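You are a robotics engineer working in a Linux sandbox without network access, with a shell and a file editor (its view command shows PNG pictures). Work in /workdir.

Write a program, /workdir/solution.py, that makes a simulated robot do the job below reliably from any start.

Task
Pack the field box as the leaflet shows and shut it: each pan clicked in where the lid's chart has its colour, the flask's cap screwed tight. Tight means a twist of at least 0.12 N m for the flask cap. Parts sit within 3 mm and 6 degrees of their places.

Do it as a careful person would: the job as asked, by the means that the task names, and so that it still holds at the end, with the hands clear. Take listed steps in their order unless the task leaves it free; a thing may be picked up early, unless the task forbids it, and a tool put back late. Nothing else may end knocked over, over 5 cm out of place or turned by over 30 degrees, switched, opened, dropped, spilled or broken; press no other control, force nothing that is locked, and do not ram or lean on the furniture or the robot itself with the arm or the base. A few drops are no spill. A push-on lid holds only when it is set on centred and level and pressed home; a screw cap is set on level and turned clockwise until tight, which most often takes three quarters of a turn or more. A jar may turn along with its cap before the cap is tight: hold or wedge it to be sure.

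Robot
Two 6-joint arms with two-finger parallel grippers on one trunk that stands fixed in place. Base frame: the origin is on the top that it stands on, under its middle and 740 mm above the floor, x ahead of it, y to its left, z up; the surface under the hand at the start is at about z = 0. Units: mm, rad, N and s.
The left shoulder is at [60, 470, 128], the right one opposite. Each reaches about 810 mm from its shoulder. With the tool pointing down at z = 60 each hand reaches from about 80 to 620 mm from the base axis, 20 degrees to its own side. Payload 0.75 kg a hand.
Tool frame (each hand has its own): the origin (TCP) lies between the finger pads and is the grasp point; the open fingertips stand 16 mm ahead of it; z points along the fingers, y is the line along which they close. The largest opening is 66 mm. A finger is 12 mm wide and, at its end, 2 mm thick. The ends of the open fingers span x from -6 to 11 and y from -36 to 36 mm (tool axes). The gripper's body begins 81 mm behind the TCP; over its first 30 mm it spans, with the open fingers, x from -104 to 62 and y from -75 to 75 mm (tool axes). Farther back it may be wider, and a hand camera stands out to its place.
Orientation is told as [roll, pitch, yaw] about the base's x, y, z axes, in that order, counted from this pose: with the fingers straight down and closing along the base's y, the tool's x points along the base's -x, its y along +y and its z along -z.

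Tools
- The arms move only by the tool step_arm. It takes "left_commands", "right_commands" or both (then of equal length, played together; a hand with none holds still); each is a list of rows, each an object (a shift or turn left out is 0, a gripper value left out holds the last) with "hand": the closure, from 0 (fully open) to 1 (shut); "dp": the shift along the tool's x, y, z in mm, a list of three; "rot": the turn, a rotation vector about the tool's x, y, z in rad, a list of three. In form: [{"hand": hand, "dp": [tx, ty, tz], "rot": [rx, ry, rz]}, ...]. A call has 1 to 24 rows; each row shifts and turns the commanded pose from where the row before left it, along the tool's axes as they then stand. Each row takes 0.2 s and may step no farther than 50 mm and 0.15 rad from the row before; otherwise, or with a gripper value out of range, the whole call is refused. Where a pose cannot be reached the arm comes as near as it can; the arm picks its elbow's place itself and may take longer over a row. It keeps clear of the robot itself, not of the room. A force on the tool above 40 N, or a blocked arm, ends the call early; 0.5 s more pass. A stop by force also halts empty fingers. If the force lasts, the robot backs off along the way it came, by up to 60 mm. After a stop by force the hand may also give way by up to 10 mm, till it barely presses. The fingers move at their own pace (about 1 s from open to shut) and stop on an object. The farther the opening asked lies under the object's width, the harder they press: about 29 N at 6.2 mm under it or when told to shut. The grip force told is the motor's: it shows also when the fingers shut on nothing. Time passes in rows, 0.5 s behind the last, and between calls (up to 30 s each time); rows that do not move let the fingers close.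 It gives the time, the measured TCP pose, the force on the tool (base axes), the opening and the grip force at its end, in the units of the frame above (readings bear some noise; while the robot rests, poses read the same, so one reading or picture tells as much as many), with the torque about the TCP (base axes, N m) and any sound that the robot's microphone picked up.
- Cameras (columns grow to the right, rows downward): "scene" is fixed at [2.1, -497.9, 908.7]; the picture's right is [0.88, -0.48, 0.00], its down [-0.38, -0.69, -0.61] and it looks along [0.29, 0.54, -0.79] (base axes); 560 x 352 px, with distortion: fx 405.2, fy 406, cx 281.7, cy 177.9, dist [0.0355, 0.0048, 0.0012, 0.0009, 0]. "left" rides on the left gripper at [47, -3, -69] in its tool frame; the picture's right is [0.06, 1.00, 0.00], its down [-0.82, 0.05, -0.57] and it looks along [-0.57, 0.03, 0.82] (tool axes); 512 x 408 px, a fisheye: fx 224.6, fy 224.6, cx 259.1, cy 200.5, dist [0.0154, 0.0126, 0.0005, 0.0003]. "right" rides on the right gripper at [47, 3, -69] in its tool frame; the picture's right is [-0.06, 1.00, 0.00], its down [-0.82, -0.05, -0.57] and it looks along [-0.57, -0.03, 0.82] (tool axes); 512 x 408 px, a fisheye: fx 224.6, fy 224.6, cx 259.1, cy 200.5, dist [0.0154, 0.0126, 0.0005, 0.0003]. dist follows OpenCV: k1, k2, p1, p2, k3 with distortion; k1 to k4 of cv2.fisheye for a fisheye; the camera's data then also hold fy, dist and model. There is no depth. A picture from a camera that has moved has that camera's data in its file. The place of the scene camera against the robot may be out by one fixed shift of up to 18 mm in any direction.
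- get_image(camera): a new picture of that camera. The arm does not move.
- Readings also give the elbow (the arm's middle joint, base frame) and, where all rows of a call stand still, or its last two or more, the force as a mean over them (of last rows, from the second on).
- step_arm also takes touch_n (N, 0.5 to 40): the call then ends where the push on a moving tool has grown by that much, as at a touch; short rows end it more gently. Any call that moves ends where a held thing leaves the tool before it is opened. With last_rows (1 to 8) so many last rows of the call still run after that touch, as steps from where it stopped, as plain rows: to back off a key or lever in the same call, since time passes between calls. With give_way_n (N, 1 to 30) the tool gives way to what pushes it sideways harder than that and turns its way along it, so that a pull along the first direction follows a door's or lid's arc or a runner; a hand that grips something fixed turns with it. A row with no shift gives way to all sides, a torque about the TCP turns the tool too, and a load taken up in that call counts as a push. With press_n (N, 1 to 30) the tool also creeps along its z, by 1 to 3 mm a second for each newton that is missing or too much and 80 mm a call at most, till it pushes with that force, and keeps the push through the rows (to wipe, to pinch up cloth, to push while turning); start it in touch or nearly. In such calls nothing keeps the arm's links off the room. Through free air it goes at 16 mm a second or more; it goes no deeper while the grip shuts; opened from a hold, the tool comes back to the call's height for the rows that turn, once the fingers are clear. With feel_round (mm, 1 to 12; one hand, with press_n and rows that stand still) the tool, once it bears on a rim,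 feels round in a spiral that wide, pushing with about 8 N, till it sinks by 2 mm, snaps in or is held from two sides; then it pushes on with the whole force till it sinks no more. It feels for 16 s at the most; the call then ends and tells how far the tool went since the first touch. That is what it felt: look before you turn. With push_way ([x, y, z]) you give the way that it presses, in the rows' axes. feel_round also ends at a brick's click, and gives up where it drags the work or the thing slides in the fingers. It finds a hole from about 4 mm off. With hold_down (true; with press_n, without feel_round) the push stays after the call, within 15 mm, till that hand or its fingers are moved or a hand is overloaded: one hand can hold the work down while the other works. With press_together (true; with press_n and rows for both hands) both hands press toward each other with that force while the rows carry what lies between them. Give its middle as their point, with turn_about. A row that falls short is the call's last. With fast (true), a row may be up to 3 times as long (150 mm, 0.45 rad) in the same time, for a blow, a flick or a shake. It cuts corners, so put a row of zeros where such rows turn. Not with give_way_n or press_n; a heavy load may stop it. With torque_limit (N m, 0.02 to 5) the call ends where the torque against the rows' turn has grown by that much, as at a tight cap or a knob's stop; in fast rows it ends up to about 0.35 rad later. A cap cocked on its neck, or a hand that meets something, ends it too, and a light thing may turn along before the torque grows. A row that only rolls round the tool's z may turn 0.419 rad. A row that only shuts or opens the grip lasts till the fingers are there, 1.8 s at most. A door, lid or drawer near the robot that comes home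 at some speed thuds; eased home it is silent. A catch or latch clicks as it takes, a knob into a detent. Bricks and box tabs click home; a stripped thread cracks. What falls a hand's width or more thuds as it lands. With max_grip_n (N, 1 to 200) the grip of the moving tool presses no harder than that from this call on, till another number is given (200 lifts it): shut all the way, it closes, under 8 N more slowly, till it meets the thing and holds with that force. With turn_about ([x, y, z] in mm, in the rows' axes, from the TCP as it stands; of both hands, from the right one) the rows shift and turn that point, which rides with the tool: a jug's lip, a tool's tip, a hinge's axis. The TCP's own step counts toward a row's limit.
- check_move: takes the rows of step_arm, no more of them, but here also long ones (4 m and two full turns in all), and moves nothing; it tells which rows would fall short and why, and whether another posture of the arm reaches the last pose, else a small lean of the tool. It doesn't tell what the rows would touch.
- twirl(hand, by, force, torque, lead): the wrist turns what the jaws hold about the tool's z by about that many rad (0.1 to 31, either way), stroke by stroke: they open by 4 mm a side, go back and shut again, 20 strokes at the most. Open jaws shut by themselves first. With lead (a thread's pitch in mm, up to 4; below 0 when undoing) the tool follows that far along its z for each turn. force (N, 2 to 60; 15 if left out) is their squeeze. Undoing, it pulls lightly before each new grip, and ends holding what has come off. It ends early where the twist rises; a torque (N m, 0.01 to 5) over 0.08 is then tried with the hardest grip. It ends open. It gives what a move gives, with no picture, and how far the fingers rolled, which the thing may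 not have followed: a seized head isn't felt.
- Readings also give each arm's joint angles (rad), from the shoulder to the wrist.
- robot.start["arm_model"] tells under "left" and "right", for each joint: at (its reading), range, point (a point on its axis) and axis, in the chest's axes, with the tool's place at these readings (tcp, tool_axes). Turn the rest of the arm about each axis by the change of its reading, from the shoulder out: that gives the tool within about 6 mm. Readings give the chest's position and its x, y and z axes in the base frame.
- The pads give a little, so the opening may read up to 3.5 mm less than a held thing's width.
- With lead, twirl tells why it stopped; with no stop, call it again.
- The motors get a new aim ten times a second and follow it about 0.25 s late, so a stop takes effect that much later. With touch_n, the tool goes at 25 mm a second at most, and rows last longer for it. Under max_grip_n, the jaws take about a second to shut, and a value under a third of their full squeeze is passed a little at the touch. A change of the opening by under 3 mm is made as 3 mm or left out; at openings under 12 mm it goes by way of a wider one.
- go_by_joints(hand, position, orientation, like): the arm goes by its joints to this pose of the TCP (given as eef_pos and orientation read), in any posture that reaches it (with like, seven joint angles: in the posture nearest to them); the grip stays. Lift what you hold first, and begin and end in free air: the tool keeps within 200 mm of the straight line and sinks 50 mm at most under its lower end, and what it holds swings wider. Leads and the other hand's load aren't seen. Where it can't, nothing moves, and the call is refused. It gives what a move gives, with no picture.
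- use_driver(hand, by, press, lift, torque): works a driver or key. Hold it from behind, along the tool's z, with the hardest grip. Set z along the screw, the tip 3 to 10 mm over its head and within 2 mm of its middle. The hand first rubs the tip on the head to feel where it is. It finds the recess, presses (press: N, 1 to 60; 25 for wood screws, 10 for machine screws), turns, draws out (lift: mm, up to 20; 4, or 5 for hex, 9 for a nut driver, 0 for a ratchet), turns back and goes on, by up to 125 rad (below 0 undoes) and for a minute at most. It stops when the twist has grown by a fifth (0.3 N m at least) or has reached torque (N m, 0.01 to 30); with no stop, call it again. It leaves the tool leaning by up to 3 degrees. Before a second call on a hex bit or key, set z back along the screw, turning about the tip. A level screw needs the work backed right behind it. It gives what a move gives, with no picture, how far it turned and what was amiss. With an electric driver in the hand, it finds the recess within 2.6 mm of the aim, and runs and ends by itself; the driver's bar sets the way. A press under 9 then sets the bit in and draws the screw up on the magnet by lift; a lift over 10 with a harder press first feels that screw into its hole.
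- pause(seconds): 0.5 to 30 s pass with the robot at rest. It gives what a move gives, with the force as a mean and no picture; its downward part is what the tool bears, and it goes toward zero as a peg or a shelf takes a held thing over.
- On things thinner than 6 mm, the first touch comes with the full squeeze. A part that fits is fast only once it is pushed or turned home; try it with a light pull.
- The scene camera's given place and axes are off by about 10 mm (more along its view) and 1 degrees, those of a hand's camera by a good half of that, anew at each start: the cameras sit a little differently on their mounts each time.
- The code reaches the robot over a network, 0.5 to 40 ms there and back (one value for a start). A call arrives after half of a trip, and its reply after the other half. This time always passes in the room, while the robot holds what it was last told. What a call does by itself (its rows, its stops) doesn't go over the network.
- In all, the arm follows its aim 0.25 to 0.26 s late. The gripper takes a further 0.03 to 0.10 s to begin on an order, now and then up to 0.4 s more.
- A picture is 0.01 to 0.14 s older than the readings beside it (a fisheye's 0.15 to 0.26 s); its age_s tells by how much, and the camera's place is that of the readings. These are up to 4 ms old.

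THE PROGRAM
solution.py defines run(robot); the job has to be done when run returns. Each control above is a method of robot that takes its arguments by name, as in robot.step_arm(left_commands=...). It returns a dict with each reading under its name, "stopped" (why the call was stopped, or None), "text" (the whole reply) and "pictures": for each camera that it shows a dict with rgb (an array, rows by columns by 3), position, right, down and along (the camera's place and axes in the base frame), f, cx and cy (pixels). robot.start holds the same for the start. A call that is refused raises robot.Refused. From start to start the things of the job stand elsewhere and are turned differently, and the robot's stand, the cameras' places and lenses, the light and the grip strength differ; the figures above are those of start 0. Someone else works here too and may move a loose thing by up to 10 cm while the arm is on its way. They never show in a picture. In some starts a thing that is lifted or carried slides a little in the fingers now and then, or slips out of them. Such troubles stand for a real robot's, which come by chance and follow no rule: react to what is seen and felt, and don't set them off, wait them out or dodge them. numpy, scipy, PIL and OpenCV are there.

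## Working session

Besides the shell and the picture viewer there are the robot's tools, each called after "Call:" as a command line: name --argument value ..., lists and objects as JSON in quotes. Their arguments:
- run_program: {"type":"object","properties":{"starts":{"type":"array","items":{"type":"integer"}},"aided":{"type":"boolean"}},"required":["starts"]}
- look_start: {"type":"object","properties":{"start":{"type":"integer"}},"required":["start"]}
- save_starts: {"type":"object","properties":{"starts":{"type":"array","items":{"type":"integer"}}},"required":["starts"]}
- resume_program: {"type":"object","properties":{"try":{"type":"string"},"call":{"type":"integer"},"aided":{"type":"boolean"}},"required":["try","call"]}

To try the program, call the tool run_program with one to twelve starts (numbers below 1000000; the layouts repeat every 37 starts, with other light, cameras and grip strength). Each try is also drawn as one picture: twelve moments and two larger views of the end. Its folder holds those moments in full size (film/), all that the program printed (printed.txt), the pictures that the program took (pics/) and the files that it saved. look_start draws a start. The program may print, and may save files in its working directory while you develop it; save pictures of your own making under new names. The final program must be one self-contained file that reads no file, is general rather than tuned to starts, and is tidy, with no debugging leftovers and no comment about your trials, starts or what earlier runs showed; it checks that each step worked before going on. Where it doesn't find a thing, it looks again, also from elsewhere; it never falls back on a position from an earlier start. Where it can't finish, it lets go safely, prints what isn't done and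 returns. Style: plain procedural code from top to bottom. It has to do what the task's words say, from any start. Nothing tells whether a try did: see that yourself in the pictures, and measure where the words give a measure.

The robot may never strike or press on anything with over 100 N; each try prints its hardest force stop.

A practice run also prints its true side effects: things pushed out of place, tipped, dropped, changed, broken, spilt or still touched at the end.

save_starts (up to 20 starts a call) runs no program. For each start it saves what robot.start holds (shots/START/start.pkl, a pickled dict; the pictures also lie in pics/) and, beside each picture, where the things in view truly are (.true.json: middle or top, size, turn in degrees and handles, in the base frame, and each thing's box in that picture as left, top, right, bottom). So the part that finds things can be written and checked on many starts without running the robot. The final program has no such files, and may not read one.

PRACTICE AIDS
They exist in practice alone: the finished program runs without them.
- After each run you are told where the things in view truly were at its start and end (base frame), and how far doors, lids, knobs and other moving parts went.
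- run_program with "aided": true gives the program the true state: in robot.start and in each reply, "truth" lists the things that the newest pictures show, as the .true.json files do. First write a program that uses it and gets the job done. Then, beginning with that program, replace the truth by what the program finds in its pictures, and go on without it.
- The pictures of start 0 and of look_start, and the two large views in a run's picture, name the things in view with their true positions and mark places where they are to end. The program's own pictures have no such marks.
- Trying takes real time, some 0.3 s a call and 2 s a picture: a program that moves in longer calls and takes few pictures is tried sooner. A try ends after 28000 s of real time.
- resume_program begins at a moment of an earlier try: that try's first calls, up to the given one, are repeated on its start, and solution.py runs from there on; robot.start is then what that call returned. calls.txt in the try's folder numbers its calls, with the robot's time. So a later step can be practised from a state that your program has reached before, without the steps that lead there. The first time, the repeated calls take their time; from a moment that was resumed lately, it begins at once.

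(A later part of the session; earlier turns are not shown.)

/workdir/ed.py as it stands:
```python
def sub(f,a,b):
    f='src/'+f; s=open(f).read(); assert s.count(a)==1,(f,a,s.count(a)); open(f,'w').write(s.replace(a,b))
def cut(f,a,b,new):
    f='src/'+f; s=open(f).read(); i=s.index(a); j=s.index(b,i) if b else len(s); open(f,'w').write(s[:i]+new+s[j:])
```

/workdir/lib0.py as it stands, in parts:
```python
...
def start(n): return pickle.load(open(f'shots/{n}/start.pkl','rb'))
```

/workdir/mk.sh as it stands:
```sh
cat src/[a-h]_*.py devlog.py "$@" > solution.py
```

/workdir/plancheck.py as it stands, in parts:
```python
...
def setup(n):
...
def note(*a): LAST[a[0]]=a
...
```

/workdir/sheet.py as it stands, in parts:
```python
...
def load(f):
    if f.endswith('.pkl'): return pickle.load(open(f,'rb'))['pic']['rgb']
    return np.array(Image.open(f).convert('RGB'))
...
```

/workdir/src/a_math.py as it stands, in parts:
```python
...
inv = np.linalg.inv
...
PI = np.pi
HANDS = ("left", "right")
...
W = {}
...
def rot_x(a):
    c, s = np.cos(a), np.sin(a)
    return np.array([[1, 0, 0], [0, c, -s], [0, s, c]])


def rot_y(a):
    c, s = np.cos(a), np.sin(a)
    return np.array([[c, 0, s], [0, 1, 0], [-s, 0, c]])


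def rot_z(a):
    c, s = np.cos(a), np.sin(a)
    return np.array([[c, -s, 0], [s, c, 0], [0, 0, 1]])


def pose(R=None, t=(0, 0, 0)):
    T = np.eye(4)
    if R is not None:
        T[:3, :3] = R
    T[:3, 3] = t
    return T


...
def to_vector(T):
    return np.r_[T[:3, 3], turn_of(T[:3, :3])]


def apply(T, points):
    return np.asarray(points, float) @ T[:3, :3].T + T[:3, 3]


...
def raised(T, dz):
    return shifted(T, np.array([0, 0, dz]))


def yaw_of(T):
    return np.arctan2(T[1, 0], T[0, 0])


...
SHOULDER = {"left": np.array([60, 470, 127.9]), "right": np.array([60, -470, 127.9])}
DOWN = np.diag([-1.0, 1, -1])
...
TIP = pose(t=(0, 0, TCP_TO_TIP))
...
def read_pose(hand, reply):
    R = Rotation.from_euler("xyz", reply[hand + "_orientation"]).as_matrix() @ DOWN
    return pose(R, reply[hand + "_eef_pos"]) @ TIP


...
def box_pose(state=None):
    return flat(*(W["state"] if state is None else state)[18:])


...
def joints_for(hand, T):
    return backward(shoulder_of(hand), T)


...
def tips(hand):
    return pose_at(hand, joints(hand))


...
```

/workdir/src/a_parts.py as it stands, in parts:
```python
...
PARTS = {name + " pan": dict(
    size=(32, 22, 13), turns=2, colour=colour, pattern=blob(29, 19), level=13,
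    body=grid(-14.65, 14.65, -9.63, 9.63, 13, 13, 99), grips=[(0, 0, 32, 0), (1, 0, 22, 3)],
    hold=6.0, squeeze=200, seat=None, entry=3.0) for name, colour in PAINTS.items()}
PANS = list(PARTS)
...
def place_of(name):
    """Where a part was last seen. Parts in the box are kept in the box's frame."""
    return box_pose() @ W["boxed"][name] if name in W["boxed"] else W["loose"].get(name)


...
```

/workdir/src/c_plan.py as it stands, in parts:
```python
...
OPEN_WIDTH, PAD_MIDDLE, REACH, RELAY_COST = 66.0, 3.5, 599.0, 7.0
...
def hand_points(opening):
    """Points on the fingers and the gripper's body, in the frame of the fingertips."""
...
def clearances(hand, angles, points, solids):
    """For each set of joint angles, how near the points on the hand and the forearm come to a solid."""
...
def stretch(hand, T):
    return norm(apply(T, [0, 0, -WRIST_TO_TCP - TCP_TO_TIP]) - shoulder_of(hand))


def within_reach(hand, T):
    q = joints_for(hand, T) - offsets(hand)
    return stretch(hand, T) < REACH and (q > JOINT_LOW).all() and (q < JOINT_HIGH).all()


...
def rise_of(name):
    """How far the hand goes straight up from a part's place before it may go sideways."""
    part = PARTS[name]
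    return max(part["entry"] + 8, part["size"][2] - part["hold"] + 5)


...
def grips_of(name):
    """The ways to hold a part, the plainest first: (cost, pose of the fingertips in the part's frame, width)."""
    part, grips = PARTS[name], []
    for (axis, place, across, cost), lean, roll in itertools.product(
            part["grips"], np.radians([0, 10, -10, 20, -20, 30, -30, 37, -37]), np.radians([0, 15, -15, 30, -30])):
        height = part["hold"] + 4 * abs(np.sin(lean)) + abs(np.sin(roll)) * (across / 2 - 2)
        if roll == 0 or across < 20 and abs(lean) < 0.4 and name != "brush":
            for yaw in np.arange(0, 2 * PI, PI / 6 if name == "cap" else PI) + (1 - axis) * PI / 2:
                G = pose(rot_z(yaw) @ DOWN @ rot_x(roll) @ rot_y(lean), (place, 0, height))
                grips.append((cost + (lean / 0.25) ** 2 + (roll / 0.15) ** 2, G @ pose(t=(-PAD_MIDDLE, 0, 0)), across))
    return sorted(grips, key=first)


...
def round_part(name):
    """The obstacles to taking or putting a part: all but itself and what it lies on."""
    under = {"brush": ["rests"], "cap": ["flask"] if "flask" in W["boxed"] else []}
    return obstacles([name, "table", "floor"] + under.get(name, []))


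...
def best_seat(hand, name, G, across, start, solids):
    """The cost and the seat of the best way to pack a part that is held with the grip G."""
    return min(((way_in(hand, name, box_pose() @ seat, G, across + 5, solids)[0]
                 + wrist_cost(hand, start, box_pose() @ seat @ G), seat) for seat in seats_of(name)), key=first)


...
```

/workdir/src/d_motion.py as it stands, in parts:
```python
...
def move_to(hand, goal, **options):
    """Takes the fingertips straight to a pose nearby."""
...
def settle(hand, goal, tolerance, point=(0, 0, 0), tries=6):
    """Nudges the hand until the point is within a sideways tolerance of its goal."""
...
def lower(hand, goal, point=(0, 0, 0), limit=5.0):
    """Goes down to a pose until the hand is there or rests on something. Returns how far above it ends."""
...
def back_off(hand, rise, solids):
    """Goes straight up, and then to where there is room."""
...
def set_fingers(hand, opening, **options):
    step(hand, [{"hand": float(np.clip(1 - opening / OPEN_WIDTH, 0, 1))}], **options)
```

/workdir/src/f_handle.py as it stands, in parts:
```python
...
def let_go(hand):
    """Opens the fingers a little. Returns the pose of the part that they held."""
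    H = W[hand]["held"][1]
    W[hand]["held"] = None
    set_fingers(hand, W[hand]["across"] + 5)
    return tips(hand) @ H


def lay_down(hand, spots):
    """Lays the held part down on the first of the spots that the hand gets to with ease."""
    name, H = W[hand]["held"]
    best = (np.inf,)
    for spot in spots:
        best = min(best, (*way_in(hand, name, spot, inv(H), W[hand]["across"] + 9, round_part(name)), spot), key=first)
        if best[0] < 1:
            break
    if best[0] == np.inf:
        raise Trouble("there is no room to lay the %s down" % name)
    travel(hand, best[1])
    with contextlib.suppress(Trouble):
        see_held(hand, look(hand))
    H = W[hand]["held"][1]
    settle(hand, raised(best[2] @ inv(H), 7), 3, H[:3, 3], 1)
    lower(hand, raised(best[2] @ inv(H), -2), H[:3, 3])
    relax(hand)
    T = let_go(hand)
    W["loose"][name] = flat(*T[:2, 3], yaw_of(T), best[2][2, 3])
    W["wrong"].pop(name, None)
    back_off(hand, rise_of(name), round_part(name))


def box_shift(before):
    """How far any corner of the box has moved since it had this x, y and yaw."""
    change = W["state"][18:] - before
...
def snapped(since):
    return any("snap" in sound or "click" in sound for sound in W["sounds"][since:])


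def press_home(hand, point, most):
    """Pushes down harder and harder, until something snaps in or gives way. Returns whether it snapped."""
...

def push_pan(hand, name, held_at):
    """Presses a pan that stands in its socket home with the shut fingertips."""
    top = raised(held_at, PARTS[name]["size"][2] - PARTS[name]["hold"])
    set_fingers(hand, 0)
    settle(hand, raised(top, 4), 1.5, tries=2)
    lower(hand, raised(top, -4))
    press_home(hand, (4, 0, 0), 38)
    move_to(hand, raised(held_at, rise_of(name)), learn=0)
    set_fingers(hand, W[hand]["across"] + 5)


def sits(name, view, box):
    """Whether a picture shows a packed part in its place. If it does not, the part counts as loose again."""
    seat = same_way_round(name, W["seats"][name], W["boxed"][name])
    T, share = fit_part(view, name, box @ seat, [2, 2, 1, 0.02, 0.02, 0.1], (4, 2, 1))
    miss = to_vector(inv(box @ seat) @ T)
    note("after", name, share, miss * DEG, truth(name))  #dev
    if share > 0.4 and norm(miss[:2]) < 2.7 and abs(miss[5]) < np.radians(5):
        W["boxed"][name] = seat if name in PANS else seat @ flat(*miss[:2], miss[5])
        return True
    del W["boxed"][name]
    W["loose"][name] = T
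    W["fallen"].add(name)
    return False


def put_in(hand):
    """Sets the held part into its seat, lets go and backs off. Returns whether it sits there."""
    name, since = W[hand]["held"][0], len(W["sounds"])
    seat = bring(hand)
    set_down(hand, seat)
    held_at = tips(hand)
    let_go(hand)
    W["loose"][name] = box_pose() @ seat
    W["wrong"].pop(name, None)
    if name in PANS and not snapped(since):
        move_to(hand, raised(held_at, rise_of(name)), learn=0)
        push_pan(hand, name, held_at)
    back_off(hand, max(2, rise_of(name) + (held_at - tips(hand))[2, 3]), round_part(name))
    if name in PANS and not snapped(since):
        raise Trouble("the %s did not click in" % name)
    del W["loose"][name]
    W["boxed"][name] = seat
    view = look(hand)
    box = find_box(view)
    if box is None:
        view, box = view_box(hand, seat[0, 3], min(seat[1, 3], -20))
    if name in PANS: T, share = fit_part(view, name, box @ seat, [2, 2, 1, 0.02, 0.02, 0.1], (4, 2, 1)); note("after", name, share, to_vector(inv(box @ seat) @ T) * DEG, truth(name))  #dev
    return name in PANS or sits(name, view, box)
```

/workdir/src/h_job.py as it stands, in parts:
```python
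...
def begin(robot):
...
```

```bash
cd /workdir && cat > why.py <<'E'
import sys; args=sys.argv[1:]; sys.argv=sys.argv[:1]
exec(open('plancheck.py').read())
def why(name,hands=HANDS,most=9):
    T=place_of(name); print(name,T[:3,3],np.degrees(yaw_of(T)).round(),'in box frame',apply(inv(box_pose()),T[:3,3]),'box',W['state'][18:])
    sol=round_part(name)
    for h in hands:
      for c,G,a in grips_of(name):
        if c>most: continue
        P=raised(T@G,1); q=joints_for(h,P)
        if not within_reach(h,P): print(' c%.1f reach %.0f'%(c,stretch(h,P)),end=';'); continue
        r=sorted((min(clearances(h,[joints_for(h,raised(P,z))],hand_points(a+9),[s])[0] for z in (0,15)),s[0]) for s in sol)[0]
        print(' c%.1f %.1f %s put %.1f'%(c,*r,best_seat(h,name,G,a,P,sol)[0]),end=';')
      print()
if args:
    setup(int(args[0])); print([T[:2,3] for T in W['trays']]); why(args[1],args[2:])
E
python3 why.py 11 'lemon pan' left; sh mk.sh
```

```text
[array([293. , 293.5]), array([ 285., -270.])]
lemon pan [186. 255.   4.] -179.0 in box frame [-59.46 217.21   4.  ] box [253.    40.     0.03]
 c0.0 -4.5 lid put 1.2; c0.0 -1.0 tray put 1.2; c0.5 -4.7 lid put 0.4; c0.5 -1.1 tray put 0.3; c0.5 -4.7 lid put inf; c0.5 -4.4 lid put inf; c1.9 -3.5 lid put 0.4; c1.9 -1.2 tray put 0.3; c1.9 -1.7 tray put 0.3; c1.9 -3.4 lid put 0.9; c3.0 -4.5 lid put 0.4; c3.0 -4.4 lid put 0.3; c3.5 -4.4 lid put 0.4; c3.5 -4.5 lid put 0.3; c3.5 -4.3 lid put 0.5; c3.5 -4.1 lid put 0.4; c4.4 -4.3 lid put 0.4; c4.4 -1.2 tray put 0.3; c4.4 -2.0 tray put 0.3; c4.4 -4.4 lid put 0.9; c4.9 -4.5 lid put 2.6; c4.9 -4.1 lid put 2.6; c4.9 -4.5 lid put inf; c4.9 -4.2 lid put inf; c6.7 -4.5 lid put 1.4; c6.7 -1.3 tray put 1.3; c6.7 -2.2 tray put 0.5; c6.7 -4.5 lid put 1.3; c7.4 -4.0 lid put 2.7; c7.4 -4.1 lid put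 2.6; c7.4 -4.3 lid put inf; c7.4 -3.9 lid put inf;
```

```bash
cd /workdir && python3 - <<'E'
from ed import *
cut('c_plan.py','''    for (axis, place, across, cost), lean, roll in''','''    return sorted(grips''','''    for (axis, place, across, cost), lean, roll, lift in itertools.product(
            part["grips"], np.radians([0, 10, -10, 20, -20, 30, -30, 37, -37]), np.radians([0, 15, -15, 30, -30]), (0, 3)):
        height = part["hold"] + lift + 4 * abs(np.sin(lean)) + abs(np.sin(roll)) * (across / 2 - 2)
        cost += (lean / 0.25) ** 2 + (roll / 0.15) ** 2 + lift
        if (roll == 0 or across < 20 and abs(lean) < 0.4) and (name != "brush" or roll == lift == 0):
            for yaw in np.arange(0, 2 * PI, PI / 6 if name == "cap" else PI) + (1 - axis) * PI / 2:
                G = pose(rot_z(yaw) @ DOWN @ rot_x(roll) @ rot_y(lean), (place, 0, height))
                grips.append((cost, G @ pose(t=(-PAD_MIDDLE, 0, 0)), across))
''')
cut('f_handle.py','def push_pan(','def sits(','''def push_pan(hand, name, T):
    """Presses a pan that stands in its socket at T home with the shut fingertips."""
    top = pose(tips(hand)[:3, :3], apply(T, [0, 0, PARTS[name]["size"][2]])) @ pose(t=(-PAD_MIDDLE, 0, 0))
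    move_to(hand, raised(top, 6), learn=0)
    set_fingers(hand, 0)
    settle(hand, raised(top, 4), 1.5, tries=2)
    lower(hand, raised(top, -4))
    press_home(hand, (PAD_MIDDLE, 0, 0), 38)


''')
cut('f_handle.py','''    held_at = tips(hand)
    let_go(hand)''','''    if name in PANS and not snapped(since):
        raise''','''    T = let_go(hand)
    W["loose"][name] = box_pose() @ seat
    W["wrong"].pop(name, None)
    if name in PANS and not snapped(since):
        push_pan(hand, name, T)
    back_off(hand, max(6, T[2, 3] + PARTS[name]["hold"] + rise_of(name) - tips(hand)[2, 3]), round_part(name))
    set_fingers(hand, W[hand]["across"] + 12)
''')
E
sh mk.sh; python3 plancheck.py 11
```

```text
11    2 l6 l0 l3 l0 l0 l5 l1 l0 l0 - fl:r5 ca:r2[l 0 120 c5] sp:r1 tu:l19>l1 br:r0 er:l0 in:r1 lid l u0 y0 l0 c2 30s
```

Call:
run_program --starts '[0]' --aided true

```text
start 0: the program crashed; ended at 461 s after 255 calls; force stops 13, the hardest at 67 N; side effects: none; picture: runs/029_start0/film.png
truly, at the start (base frame, mm): field box middle [323.0, 67.0, 16.0], turned -96.0 degrees; white gouache tube middle [434.0, 277.0, 12.0], turned -87.0 degrees; water flask middle [409.0, -144.0, 18.0], turned -88.0 degrees; pocket sponge middle [413.0, -294.0, 15.0], turned -83.0 degrees; pink eraser middle [434.0, 332.0, 12.0], turned 0.0 degrees; pocket brush middle [241.0, -224.0, 18.0], turned -88.0 degrees; mixing insert middle [316.0, -222.0, 10.0], turned -88.0 degrees; lemon pan middle [173.0, 386.0, 7.0], turned 26.0 degrees; tangerine pan middle [350.0, 332.0, 11.0], turned -86.0 degrees; vermilion pan middle [284.0, 310.0, 11.0], turned -10.0 degrees; opera pan middle [434.0, 388.0, 11.0], turned -96.0 degrees; mauve pan middle [350.0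, 444.0, 11.0], turned -84.0 degrees; azure pan middle [350.0, 276.0, 11.0], turned -89.0 degrees; lagoon pan middle [266.0, 444.0, 11.0], turned -94.0 degrees; leaf green pan middle [350.0, 388.0, 11.0], turned -82.0 degrees; earth brown pan middle [434.0, 444.0, 11.0], turned -87.0 degrees
truly, at the end (base frame, mm): field box middle [606.0, 299.0, 121.0], turned 173.0 degrees; white gouache tube middle [440.0, 278.0, 12.0], turned -85.0 degrees; water flask middle [409.0, -144.0, 18.0], turned -88.0 degrees; pocket sponge middle [413.0, -294.0, 15.0], turned -83.0 degrees; pink eraser middle [438.0, 333.0, 12.0], turned 2.0 degrees; pocket brush middle [241.0, -224.0, 18.0], turned -88.0 degrees; mixing insert middle [316.0, -222.0, 10.0], turned -88.0 degrees; lemon pan middle [173.0, 386.0, 7.0], turned 26.0 degrees; tangerine pan middle [354.0, 330.0, 11.0], turned -84.0 degrees; vermilion pan middle [289.0, 306.0, 11.0], turned -7.0 degrees; opera pan middle [436.0, 389.0, 11.0], turned -94.0 degrees; mauve pan middle [350.0, 442.0, 11.0], turned -82.0 degrees; azure pan middle [356.0, 274.0, 11.0], turned -87.0 degrees; lagoon pan middle [266.0, 439.0, 11.0], turned -92.0 degrees; leaf green pan middle [352.0, 386.0, 11.0], turned -80.0 degrees; earth brown pan middle [434.0, 445.0, 11.0], turned -85.0 degrees

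  File "<frozen runpy>", line 203, in _run_module_as_main
  File "<frozen runpy>", line 88, in _run_code
  File "solution.py", line 1901, in run
    undone = pack_box(survey())
  File "solution.py", line 1889, in pack_box
    if W["seats"][name] is None or name not in W["boxed"] and not attempt(name, lambda: move_part(name), 10):
                                                                  ~~~~~~~^^^^^^^^^^^^^^^^^^^^^^^^^^^^^^^^^^^
  File "solution.py", line 1843, in attempt
    if action():
       ~~~~~~^^
  File "solution.py", line 1889, in <lambda>
    if W["seats"][name] is None or name not in W["boxed"] and not attempt(name, lambda: move_part(name), 10):
                                                                                        ~~~~~~~~~^^^^^^
  File "solution.py", line 1857, in move_part
    search_for(name)
    ~~~~~~~~~~^^^^^^
  File "solution.py", line 1347, in search_for
    spot_parts(look_from(hand, *place, HIGH, turn), [name], seen)
               ~~~~~~~~~^^^^^^^^^^^^^^^^^^^^^^^^^^
  File "solution.py", line 1327, in look_from
    travel(hand, down_at(x, y, z, np.arctan2(toward[1], toward[0]) + turn))
    ~~~~~~^^^^^^^^^^^^^^^^^^^^^^^^^^^^^^^^^^^^^^^^^^^^^^^^^^^^^^^^^^^^^^^^^
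  File "solution.py", line 1290, in travel
    path = find_path(hand, joints(hand), joints_for(hand, goal), carried_points(hand), obstacles())
  File "solution.py", line 1100, in find_path
    ends = np.minimum(20, clearances(hand, [start, goal], points, solids))
                          ~~~~~~~~~~^^^^^^^^^^^^^^^^^^^^^^^^^^^^^^^^^^^^^
  File "solution.py", line 940, in clearances
    rooms.append(min(distances(half, solids).min() for half in (cloud[low], cloud[~low])))
                 ~~~^^^^^^^^^^^^^^^^^^^^^^^^^^^^^^^^^^^^^^^^^^^^^^^^^^^^^^^^^^^^^^^^^^^^^
  File "solution.py", line 940, in <genexpr>
    rooms.append(min(distances(half, solids).min() for half in (cloud[low], cloud[~low])))
                     ~~~~~~~~~^^^^^^^^^^^^^^
  File "solution.py", line 924, in distances
    low, high = cloud.min(0), cloud.max(0)
                ~~~~~~~~~^^^
    return umr_minimum(a, axis, None, out, keepdims, initial, where)
ValueError: zero-size array to reduction operation minimum which has no identity
```

```bash
cd /workdir && grep -v -e settle -e lower -e "  press" runs/029_start0/log.txt | cut -c1-200 | head -70
```

```text
   0.0 path 0 20.00 [20. 20.]
   2.2 look 0 left [212.8  294.24 207.8 ]
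   2.2 path 0 20.00 [20. 20.]
   4.0 look 1 left [358.35 317.37 213.6 ]
   4.0 path 0 20.00 [20. 20.]
   6.5 path 0 20.00 [20. 20.]
   8.9 look 2 right [ 211.74 -296.86  208.8 ]
   8.9 path 0 20.00 [20. 20.]
  10.7 look 3 right [ 363.32 -311.94  211.1 ]
  10.7 path 0 20.00 [20. 20.]
  13.2 path 0 20.00 [20. 20.]
  17.0 look 4 left [244.56  26.12 204.1 ]
  17.0   box 220 235 [ 0.11 -0.2  -0.01 -0.84 -0.94 -1.05] (np.float64(313.75), np.float64(81.25), np.float64(4.625122517784973))
  17.0 path 0 20.00 [20. 20.]
  22.2 look 5 left [296.65 145.47 182.5 ]
  22.2   box 183 198 [ 0.49  0.66  0.62 -0.24 -0.33 -0.23] None
  22.2 chart [1. 1. 1. 0. 0. 1. 1. 1. 0. 0.] [0 1 2 3 4 5 6 7 8 9]
  22.2 path 0 20.00 [20. 20.]
  26.3 look 6 left [283.56   4.85 186.55]
  26.3   box 149 159 [-0.19 -0.25 -0.37  0.4  -0.27 -0.1 ] None
  26.3 chart [1. 1. 1. 0. 1. 1. 1. 1. 1. 1.] [0 1 2 3 4 5 6 7 8 9]
  26.3 path 0 20.00 [20. 20.]
  29.1 look 7 left [266.28  77.63 183.29]
  29.1   box 224 235 [-0.88 -0.01  0.42  0.43  0.02  0.25] None
  29.1 chart [1. 1. 1. 0. 1. 1. 1. 1. 1. 1.] [0 1 2 3 4 5 6 7 8 9]
  29.1 path 0 20.00 [20. 20.]
  32.6 look 8 left [266.15 126.3  185.38]
  32.6   box 192 201 [-0.92 -0.64 -0.05  0.6   0.13  0.02] None
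  32.6 chart [1. 1. 1. 0. 1. 1. 1. 1. 1. 1.] [0 1 2 3 4 5 6 7 8 9]
  32.6 path 0 20.00 [20. 20.]
  38.9 look 9 left [257.34  27.49 186.52]
  38.9   box 181 187 [-0.61  0.43  0.02 -0.35 -0.7   0.35] None
  38.9 chart [1. 1. 1. 1. 1. 1. 1. 1. 1. 1.] [0 1 2 3 4 5 6 7 8 9]
  38.9 path 0 20.00 [20. 20.]
  42.6 path 0 20.00 [20. 20.]
  46.4 look 10 right [296.47  -8.81 176.7 ]
  46.4   box 67 224 [ 0.99 -0.44 -0.15  0.44 -1.53 -0.83] None
  46.4   box 222 224 [ 0.24  0.16 -0.26  0.87 -0.51 -0.27] (np.float64(316.00358704752466), np.float64(58.46214244584317), np.float64(4.621520274526029))
  46.4 path 0 20.17 [20. 20.]
  48.5 look 11 right [253.96   9.   179.56]
  48.5   box 206 210 [-0.05  0.23  0.23 -0.06 -0.31  0.18] None
  48.5 survey [ -0.    -0.     0.01   0.04  -0.04   0.01  -0.98   1.12  -0.53   0.01  -0.    -0.    -0.04  -0.02  -0.01  -0.89  -0.32  -0.05 328.3   63.42   4.62] {'lemon pan': (1.0, array([178.85, 38
  48.5 ===== lemon pan
  48.5 plan lemon pan 1.02 1.02 ('left', 3) [-0.   -3.45  6.09 -2.13 -2.13 -0.19] None
  48.5 path 0 20.00 [20. 20.]
  72.8 path 0 16.42 [20. 20.]
  74.8 look 12 left [205.7  388.49  48.61]
  74.8 seen lemon pan 1.00 (array([ 0.2 , -0.55,  0.01]), np.float64(0.0)) ([173.0, 386.0, 7.0], 26.0, 0, [0.0, 13.0], array([-301.57, -182.52,    7.  ]))
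  81.1 TROUBLE lemon pan the fingers did not get round the lemon pan
  84.5 plan lemon pan 1.77 1.77 ('left', 4) [ 0.    3.45  7.3  -2.13  2.13  0.19] None
  86.0 path 0 3.48 [20. 20.]
  92.9 look 13 left [208.71 380.14  46.91]
  92.9 seen lemon pan 0.92 (array([1.73, 0.88, 0.3 ]), np.float64(0.0)) ([173.0, 386.0, 7.0], 26.0, 0, [0.0, 13.0], array([-301.57, -182.52,    7.  ]))
 101.2 TROUBLE lemon pan the fingers did not get round the lemon pan
 104.9 plan lemon pan 2.29 2.29 ('left', 7) [-0.   -3.29  6.17 -2.03 -2.03 -0.36] None
 106.6 path 0 2.88 [14.29 20.  ]
 113.1 look 14 left [203.86 455.25  44.13]
 113.1 seen lemon pan 1.00 (array([-2.21, -1.  , -0.24]), np.float64(0.0)) ([173.0, 386.0, 7.0], 26.0, 0, [0.0, 13.0], array([-301.57, -182.52,    7.  ]))
 113.1 plan lemon pan 2.29 2.29 ('left', 7) [-0.   -3.29  6.17 -2.03 -2.03 -0.36] None
 114.9 path 0 1.50 [20.   19.56]
 116.5 look 15 left [200.36 437.27  45.96]
 116.5 seen lemon pan 1.00 (array([ 0.39,  0.05, -0.19]), np.float64(0.0)) ([173.0, 386.0, 7.0], 26.0, 0, [0.0, 13.0], array([-301.57, -182.52,    7.  ]))
 116.5 plan lemon pan 2.29 2.29 ('left', 7) [-0.   -3.29  6.17 -2.03 -2.03 -0.36] None
 118.1 path 0 1.50 [20.   19.89]
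 119.5 look 16 left [196.47 421.55  48.16]
 119.5 seen lemon pan 1.00 (array([-0.49, -0.01,  0.04]), np.float64(0.0)) ([173.0, 386.0, 7.0], 26.0, 0, [0.0, 13.0], array([-301.57, -182.52,    7.  ]))
 129.2 TROUBLE lemon pan the fingers did not get round the lemon pan
 130.7 plan lemon pan 2.52 2.52 ('left', 3) [-0.   -3.45  6.09 -2.13 -2.13 -0.19] None
 132.4 path 0 9.29 [20. 20.]
 134.2 look 17 left [234.37 316.91  65.18]
```

View /workdir/runs/029_start0/film.png

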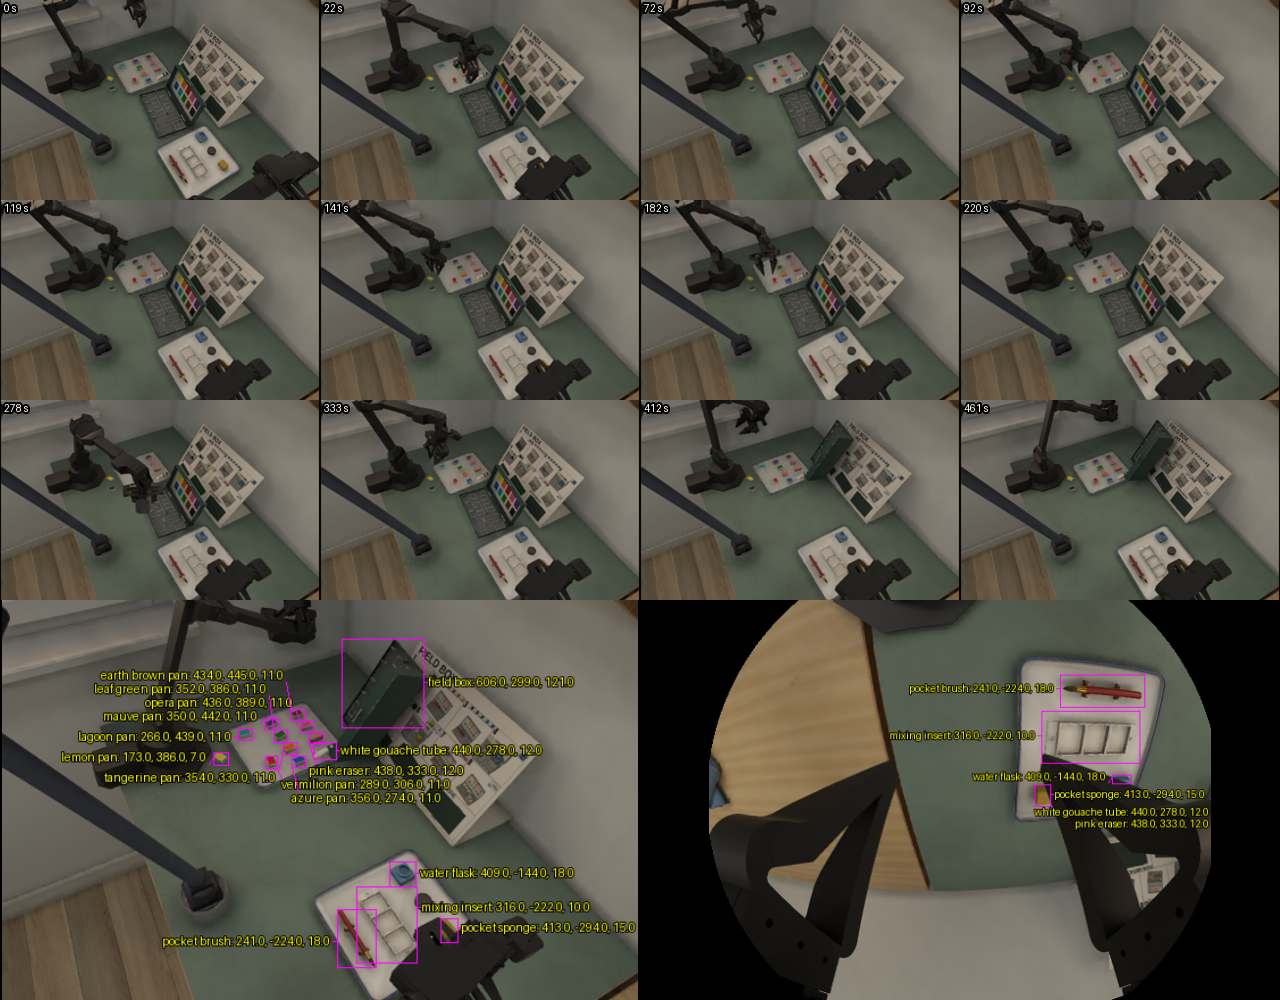

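```bash
cd /workdir && sed -n '/===== lemon/,$p' runs/029_start0/log.txt | cut -c1-170 | head -42; python3 - <<'E'
import pickle
for n in (12,13,14):
    d=pickle.load(open(f'runs/029_start0/V_{n}.pkl','rb')); print(d['r']['text'][:900]); print()
E
```

```text
  48.5 ===== lemon pan
  48.5 plan lemon pan 1.02 1.02 ('left', 3) [-0.   -3.45  6.09 -2.13 -2.13 -0.19] None
  48.5 path 0 20.00 [20. 20.]
  72.8 path 0 16.42 [20. 20.]
  74.8 look 12 left [205.7  388.49  48.61]
  74.8 seen lemon pan 1.00 (array([ 0.2 , -0.55,  0.01]), np.float64(0.0)) ([173.0, 386.0, 7.0], 26.0, 0, [0.0, 13.0], array([-301.57, -182.52,    7.  ]))
  74.8   settle [23.58 -2.47 31.5   0.02  0.18 -0.02] [ 13.51  18.18  -5.44   0.82 -10.98   9.41]
  75.9   settle [14.97 -1.79 17.48 -0.23 -0.1   0.33] [  0.55  18.18  31.46  -2.45 -48.21   4.33]
  76.6   settle [14.88 -1.79 17.48 -0.23 -0.1   0.33] [ -23.17   18.41  102.97   -6.96 -120.71   -0.56]
  77.4   settle [14.77 -1.69 17.38 -0.23 -0.1   0.33] [ -47.2    18.85  173.9   -11.5  -192.91   -5.81]
  78.1   settle [14.67 -1.69 17.28 -0.23 -0.1   0.33] [ -71.05   19.36  244.36  -15.97 -264.68  -10.98]
  78.9   settle [14.57 -1.7  17.18 -0.23 -0.1   0.33] [ -94.7    19.94  314.35  -20.35 -336.02  -16.07]
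  79.6   settle [14.47 -1.7  17.18 -0.23 -0.1   0.33] [-118.17   20.88  384.07  -24.71 -407.42  -20.97]
  79.6   settle [14.47 -1.7  29.18 -0.23 -0.1   0.33] [-118.17   20.88  384.07  -24.71 -407.42  -20.97]
  80.3   settle [14.38 -1.7  29.18 -0.23 -0.1   0.33] [-141.45   66.49  474.21  -36.83 -543.02  -16.56]
  81.1   settle [14.28 -1.7  29.18 -0.23 -0.1   0.33] [-164.53  112.45  564.07  -48.91 -678.67  -11.96]
  81.1 TROUBLE lemon pan the fingers did not get round the lemon pan
  84.5 plan lemon pan 1.77 1.77 ('left', 4) [ 0.    3.45  7.3  -2.13  2.13  0.19] None
  86.0 path 0 3.48 [20. 20.]
  92.9 look 13 left [208.71 380.14  46.91]
  92.9 seen lemon pan 0.92 (array([1.73, 0.88, 0.3 ]), np.float64(0.0)) ([173.0, 386.0, 7.0], 26.0, 0, [0.0, 13.0], array([-301.57, -182.52,    7.  ]))
  92.9   settle [31.   -8.59 28.29 -0.92  0.14 -0.05] [-141.81    9.91  583.67   -6.33 -579.48  -23.49]
  93.8   settle [16.59 -0.88 22.65 -0.5   0.18 -0.33] [-162.71   13.29  628.55   -9.06 -630.38  -39.52]
  94.7   settle [15.29 -0.58 22.54 -0.5   0.18 -0.33] [-201.49   19.12  671.41  -12.41 -730.86  -68.49]
  95.7   settle [20.81 -0.71 20.62 -0.88 -2.83 -0.41] [1351.29  206.11  691.09 1550.74 -757.74  -82.32]
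  96.4   settle [20.31 -0.82 20.22 -0.88 -2.83 -0.41] [-1822.79   206.11   690.07 -1603.77  -807.82  -106.84]
  97.5   settle [49.07 30.87 17.75  2.87 -8.58  1.06] [-324.85  204.19  690.07  -95.14 -795.6  -133.07]
  98.7   settle [30.24 21.26 18.1   1.87 -5.12  0.96] [1193.79  211.97  684.82 1433.42 -811.17 -149.52]
  98.7   settle [30.24 21.26 30.1   1.87 -5.12  0.96] [1193.79  211.97  684.82 1433.42 -811.17 -149.52]
  99.8   settle [ 31.26 -22.79  34.83  -5.84  -6.53   0.89] [-382.51  185.59  677.79 -108.75 -827.54 -163.19]
 101.2   settle [41.07 20.47 29.17  1.38 -9.48  0.07] [1139.06  199.98  666.2  1407.82 -840.27 -186.7 ]
 101.2 TROUBLE lemon pan the fingers did not get round the lemon pan
 104.9 plan lemon pan 2.29 2.29 ('left', 7) [-0.   -3.29  6.17 -2.03 -2.03 -0.36] None
 106.6 path 0 2.88 [14.29 20.  ]
 113.1 look 14 left [203.86 455.25  44.13]
 113.1 seen lemon pan 1.00 (array([-2.21, -1.  , -0.24]), np.float64(0.0)) ([173.0, 386.0, 7.0], 26.0, 0, [0.0, 13.0], array([-301.57, -182.52,    7.  ]))
 113.1 plan lemon pan 2.29 2.29 ('left', 7) [-0.   -3.29  6.17 -2.03 -2.03 -0.36] None
 114.9 path 0 1.50 [20.   19.56]
 116.5 look 15 left [200.36 437.27  45.96]
 116.5 seen lemon pan 1.00 (array([ 0.39,  0.05, -0.19]), np.float64(0.0)) ([173.0, 386.0, 7.0], 26.0, 0, [0.0, 13.0], array([-301.57, -182.52,    7.  ]))
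 116.5 plan lemon pan 2.29 2.29 ('left', 7) [-0.   -3.29  6.17 -2.03 -2.03 -0.36] None
 118.1 path 0 1.50 [20.   19.89]
time: 74.8
left_eef_pos: [201.2, 383.5, 67.9]
left_orientation: [0.01, 0.232, 0.499]
left_wrist_force: [0.4, 0.7, 3.1]
left_mean force: [0.55, -0.2, 2.09]
left_torque: [0.06, 0.09, -0.01]
left_width: 44.1
left_gripper_force: 0.1
left_joint angles: [0.349, -0.379, 0.0, 2.538, 0.183, 1.152, 0.757]
left_elbow: [8.0, 489.1, 429.0]
right_eef_pos: [252.1, -416.6, 224.3]
right_orientation: [0.047, 0.014, -0.024]
right_wrist_force: [2.0, 0.3, 1.7]
right_mean force: [2.32, 0.75, 1.68]
right_torque: [-0.07, 0.1, -0.01]
right_width: 66.1
right_gripper_force: 0.1
right_joint angles: [0.22, -0.531, 0.0, 2.079, 0.051, 1.595, 0.246]
right_elbow: [-38.2, -492.0, 416.9]
left joints allow a turn about the tool's z of: [3.665, -2.269]
chest position: [-0.0, -0.0, 127.9]
chest axes: [[1.0, 0.0, 0.0], [0.0, 1.0, 0.0], [0.0, 0.0, 1.0]]

time: 92.9
left_eef_pos: [204.2, 375.5, 66.2]
left_orientation: [0.005, -0.239, -2.651]
left_wrist_force: [2.8, -0.7, -0.3]
left_mean force: [3.26, -1.11, -0.14]
left_torque: [0.0, 0.01, -0.01]
left_width: 44.1
left_gripper_force: 0.0
left_joint angles: [0.368, -0.354, 0.0, 2.527, 0.202, 1.131, -2.386]
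left_elbow: [15.0, 486.9, 430.0]
right_eef_pos: [251.7, -416.8, 223.7]
right_orientation: [0.049, 0.012, -0.026]
right_wrist_force: [0.9, 0.3, 1.4]
right_mean force: [0.53, 0.33, 0.39]
right_torque: [-0.04, 0.04, 0.04]
right_width: 66.1
right_gripper_force: 0.0
right_joint angles: [0.22, -0.534, 0.0, 2.082, 0.051, 1.593, 0.246]
right_elbow: [-38.9, -492.0, 416.9]
left joints allow a turn about the tool's z of: [0.524, -5.411]
chest position: [-0.0, -0.0, 127.9]
chest axes: [[1.0, 0.0, 0.0], [0.0, 1.0, 0.0], [0.0, 0.0, 1.0]]

time: 113.1
left_eef_pos: [201.5, 447.0, 63.1]
left_orientation: [0.183, 0.215, 0.677]
left_wrist_force: [0.0, -0.1, -2.0]
left_mean force: [-0.11, 0.24, -1.07]
left_torque: [0.07, 0.07, -0.02]
left_width: 44.1
left_gripper_force: 0.2
left_joint angles: [0.127, -0.342, 0.0, 2.539, 0.026, 1.225, 0.771]
left_elbow: [16.1, 476.0, 431.0]
right_eef_pos: [251.5, -416.8, 223.8]
right_orientation: [0.05, 0.01, -0.026]
right_wrist_force: [0.6, -0.5, 0.6]
right_mean force: [0.78, -0.04, -0.06]
right_torque: [0.0, 0.02, 0.01]
right_width: 66.1
right_gripper_force: 0.1
right_joint angles: [0.218, -0.536, 0.0, 2.082, 0.052, 1.593, 0.246]
right_elbow: [-39.0, -492.0, 416.0]
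left joints allow a turn about the tool's z of: [3.84, -2.269]
chest position: [-0.0, -0.0, 127.9]
chest axes: [[1.0, 0.0, 0.0], [0.0, 1.0, 0.0], [0.0, 0.0, 1.0]]
```

```bash
cd /workdir && python3 - <<'E'
import pickle,glob,numpy as np
st=pickle.load(open('shots/0/start.pkl','rb'))
am=st['arm_model']['left']; print([ (round(j['at'],2),j['range']) for j in (am['joints'] if 'joints' in am else am)])
for n in range(12,24):
    d=pickle.load(open(f'runs/029_start0/V_{n}.pkl','rb')); r=d['r']
    print(n,r['left_eef_pos'],r['left_joint angles'],r['stopped'],[l for l in r['text'].splitlines() if ':' not in l[:32] or 'short' in l or 'could' in l][:3])
E
sed -n 40,60p runs/029_start0/calls.txt
```

```text
40 81.1 s step_arm
41 81.8 s step_arm
42 82.7 s step_arm
43 83.8 s step_arm
44 84.5 s step_arm
45 86.0 s step_arm
46 91.6 s step_arm
47 92.9 s step_arm
48 92.9 s get_image
49 93.8 s step_arm
50 94.7 s step_arm
51 95.7 s step_arm
52 96.4 s step_arm
53 97.5 s step_arm
54 98.7 s step_arm
55 99.8 s step_arm
56 101.2 s step_arm
57 101.9 s step_arm
58 102.8 s step_arm
59 104.2 s step_arm
60 104.9 s step_arm
  File "<stdin>", line 3, in <module>
TypeError: string indices must be integers, not 'str'
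```

```bash
cd /workdir && python3 - <<'E'
import pickle,glob,numpy as np
st=pickle.load(open('shots/0/start.pkl','rb'))
print(str(st['arm_model'])[:1500])
for n in range(12,24):
    d=pickle.load(open(f'runs/029_start0/V_{n}.pkl','rb')); r=d['r']
    print(n,r['left_eef_pos'],r['left_joint angles'],r['stopped'],[l for l in r['text'].splitlines() if ':' not in l[:32] or 'short' in l or 'could' in l][:3])
E
```

```text
{'left': {'at': [0.20979, -0.13875, 0.0, 1.50482, 0.0, 1.78931, 0.20892], 'range': [[-3.05433, 3.05433], [-1.81514, 1.22173], [0.0, 0.0], [0.03491, 3.10669], [-3.05433, 3.05433], [-1.8326, 2.19911], [-3.05433, 3.05433]], 'point': [[60.0, 470.0, -48.0], [60.0, 470.0, 0.0], [60.0, 470.0, 0.0], [77.1, 466.4, 305.4], [268.6, 425.6, 346.1], [364.4, 405.2, 366.4], [363.0, 405.5, 261.7]], 'axis': [[0.0, 0.0, -1.0], [0.2082, 0.9781, 0.0], [0.0, 0.0, 0.0], [0.2082, 0.9781, 0.0], [-0.9576, 0.2038, -0.2034], [0.2082, 0.9781, 0.0], [0.0134, -0.0028, 0.9999]], 'slides': [False, False, False, False, False, False, False], 'tcp': [361.8, 405.8, 166.7], 'tool_axes': [[-0.9999, 0.0001, 0.0126], [0.0001, 1.0, 0.0028], [-0.0126, 0.0028, -0.9999]]}, 'right': {'at': [0.0014, -0.0665, 0.0, 1.73049, 0.00244, 1.49086, 0.00279], 'range': [[-3.05433, 3.05433], [-1.81514, 1.22173], [0.0, 0.0], [0.03491, 3.10669], [-3.05433, 3.05433], [-1.8326, 2.19911], [-3.05433, 3.05433]], 'point': [[60.0, -470.0, -48.0], [60.0, -470.0, 0.0], [60.0, -470.0, 0.0], [99.5, -469.9, 303.3], [298.6, -469.7, 284.7], [398.2, -469.6, 275.4], [396.8, -469.3, 170.7]], 'axis': [[0.0, 0.0, 1.0], [-0.0013, 1.0, 0.0], [0.0, 0.0, 0.0], [-0.0013, 1.0, 0.0], [0.9957, 0.0013, -0.093], [-0.0011, 1.0, 0.0025], [-0.0132, 0.0025, -0.9999]], 'slides': [False, False, False, False, False, False, False], 'tcp': [395.6, -469.1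, 75.7], 'tool_axes': [[-0.9999, 0.0024, 0.0124], [0.0024, 1.0, 0.0025], [-0.0124, 0.0025, -0.9999]]}}
12 [201.2, 383.5, 67.9] [0.349, -0.379, 0.0, 2.538, 0.183, 1.152, 0.757] None ["left joints allow a turn about the tool's z of: [3.665, -2.269]"]
13 [204.2, 375.5, 66.2] [0.368, -0.354, 0.0, 2.527, 0.202, 1.131, -2.386] None ["left joints allow a turn about the tool's z of: [0.524, -5.411]"]
14 [201.5, 447.0, 63.1] [0.127, -0.342, 0.0, 2.539, 0.026, 1.225, 0.771] None ["left joints allow a turn about the tool's z of: [3.84, -2.269]"]
15 [198.4, 429.9, 65.4] [0.15, -0.344, 0.0, 2.534, 0.101, 1.241, 0.733] None ["left joints allow a turn about the tool's z of: [3.665, -2.269]"]
16 [195.0, 415.0, 68.0] [0.166, -0.344, 0.0, 2.532, 0.169, 1.251, 0.672] None ["left joints allow a turn about the tool's z of: [3.665, -2.269]"]
17 [229.1, 316.0, 84.2] [0.374, -0.353, 0.0, 2.501, 0.506, 1.0, 0.443] None ["left joints allow a turn about the tool's z of: [3.491, -2.618]"]
18 [204.1, 347.0, 76.3] [0.358, -0.365, 0.0, 2.52, 0.368, 1.124, 0.518] None ["left joints allow a turn about the tool's z of: [3.491, -2.443]"]
19 [365.1, 414.5, 170.8] [0.574, -0.346, 0.0, 2.283, -0.77, 1.031, -3.056] None ['left hand out of reach, approached as far as the arm can: row 5 (row 5: joint 6 at its end (1 is at the shoulder); short by 5.0 mm and 0.087 rad)', "left joints allow a turn about the tool's z of: [0.0, -6.109]"]
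20 [269.0, 338.5, 217.5] [0.724, -0.312, 0.0, 1.95, -0.201, 1.607, 1.031] None ["left joints allow a turn about the tool's z of: [4.014, -1.92]"]
21 [235.4, 305.9, 211.0] [0.665, -0.337, 0.0, 1.981, 0.105, 1.585, -0.843] None ["left joints allow a turn about the tool's z of: [2.094, -3.84]"]
22 [247.7, 324.2, 207.0] [0.721, -0.37, 0.0, 2.018, -0.072, 1.539, 0.834] None ["left joints allow a turn about the tool's z of: [3.84, -2.094]"]
23 [227.1, 318.7, 212.6] [0.77, -0.394, 0.0, 2.019, -0.04, 1.588, -0.923] None ["left joints allow a turn about the tool's z of: [2.094, -3.84]"]
```

```bash
cd /workdir && cat > exp9.py <<'E'

def rows_to(hand, poses):
    rows=[]; here=read_pose(hand,W['reply'])
    for P in poses:
        m=to_vector(TIP@inv(here)@P@inv(TIP)); rows.append({'dp':m[:3].tolist(),'rot':m[3:].tolist()}); here=P
    return rows
def run(robot):
    begin(robot); h='left'; out=[]
    for bearing in (-0.65,-1.2):
      for lean in (0,15,30):
        for j6 in (0,45,90,135,160,-45,-90,-135):
            d=np.array([np.cos(bearing),np.sin(bearing),0])
            R=rot_z(bearing)@rot_y(np.radians(lean))@rot_z(np.radians(j6))@DOWN
            base=SHOULDER[h]*[1,1,0]
            poses=[pose(rot_z(bearing+np.radians(j6)/2)@DOWN,base+280*d+[0,0,120])]+[pose(R,base+r*d+[0,0,7]) for r in [280]+list(range(220,95,-10))]
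            r=robot.check_move(left_commands=rows_to(h,poses))
            note(bearing,lean,j6,r['text'][:420].replace('\n',' | '))
E
sh mk.sh exp9.py
```

```text
(no output)
```

Call:
run_program --starts '[0]' --aided true

```text
start 0: the program ran to its end; ended at 1 s after 48 calls; force stops 0; side effects: none; picture: runs/030_start0/film.png
truly, at the start (base frame, mm): field box middle [323.0, 67.0, 16.0], turned -96.0 degrees; white gouache tube middle [434.0, 277.0, 12.0], turned -87.0 degrees; water flask middle [409.0, -144.0, 18.0], turned -88.0 degrees; pocket sponge middle [413.0, -294.0, 15.0], turned -83.0 degrees; pink eraser middle [434.0, 332.0, 12.0], turned 0.0 degrees; pocket brush middle [241.0, -224.0, 18.0], turned -88.0 degrees; mixing insert middle [316.0, -222.0, 10.0], turned -88.0 degrees; lemon pan middle [173.0, 386.0, 7.0], turned 26.0 degrees; tangerine pan middle [350.0, 332.0, 11.0], turned -86.0 degrees; vermilion pan middle [284.0, 310.0, 11.0], turned -10.0 degrees; opera pan middle [434.0, 388.0, 11.0], turned -96.0 degrees; mauve pan middle [350.0, 444.0, 11.0], turned -84.0 degrees; azure pan middle [350.0, 276.0, 11.0], turned -89.0 degrees; lagoon pan middle [266.0, 444.0, 11.0], turned -94.0 degrees; leaf green pan middle [350.0, 388.0, 11.0], turned -82.0 degrees; earth brown pan middle [434.0, 444.0, 11.0], turned -87.0 degrees
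truly, at the end (base frame, mm): field box middle [323.0, 67.0, 16.0], turned -96.0 degrees; white gouache tube middle [434.0, 277.0, 12.0], turned -87.0 degrees; water flask middle [409.0, -144.0, 18.0], turned -88.0 degrees; pocket sponge middle [413.0, -294.0, 15.0], turned -83.0 degrees; pink eraser middle [434.0, 332.0, 12.0], turned 0.0 degrees; pocket brush middle [241.0, -224.0, 18.0], turned -88.0 degrees; mixing insert middle [316.0, -222.0, 10.0], turned -88.0 degrees; lemon pan middle [173.0, 386.0, 7.0], turned 26.0 degrees; tangerine pan middle [350.0, 332.0, 11.0], turned -86.0 degrees; vermilion pan middle [284.0, 310.0, 11.0], turned -10.0 degrees; opera pan middle [434.0, 388.0, 11.0], turned -96.0 degrees; mauve pan middle [350.0, 444.0, 11.0], turned -84.0 degrees; azure pan middle [350.0, 276.0, 11.0], turned -89.0 degrees; lagoon pan middle [266.0, 444.0, 11.0], turned -94.0 degrees; leaf green pan middle [350.0, 388.0, 11.0], turned -82.0 degrees; earth brown pan middle [434.0, 444.0, 11.0], turned -87.0 degrees
```

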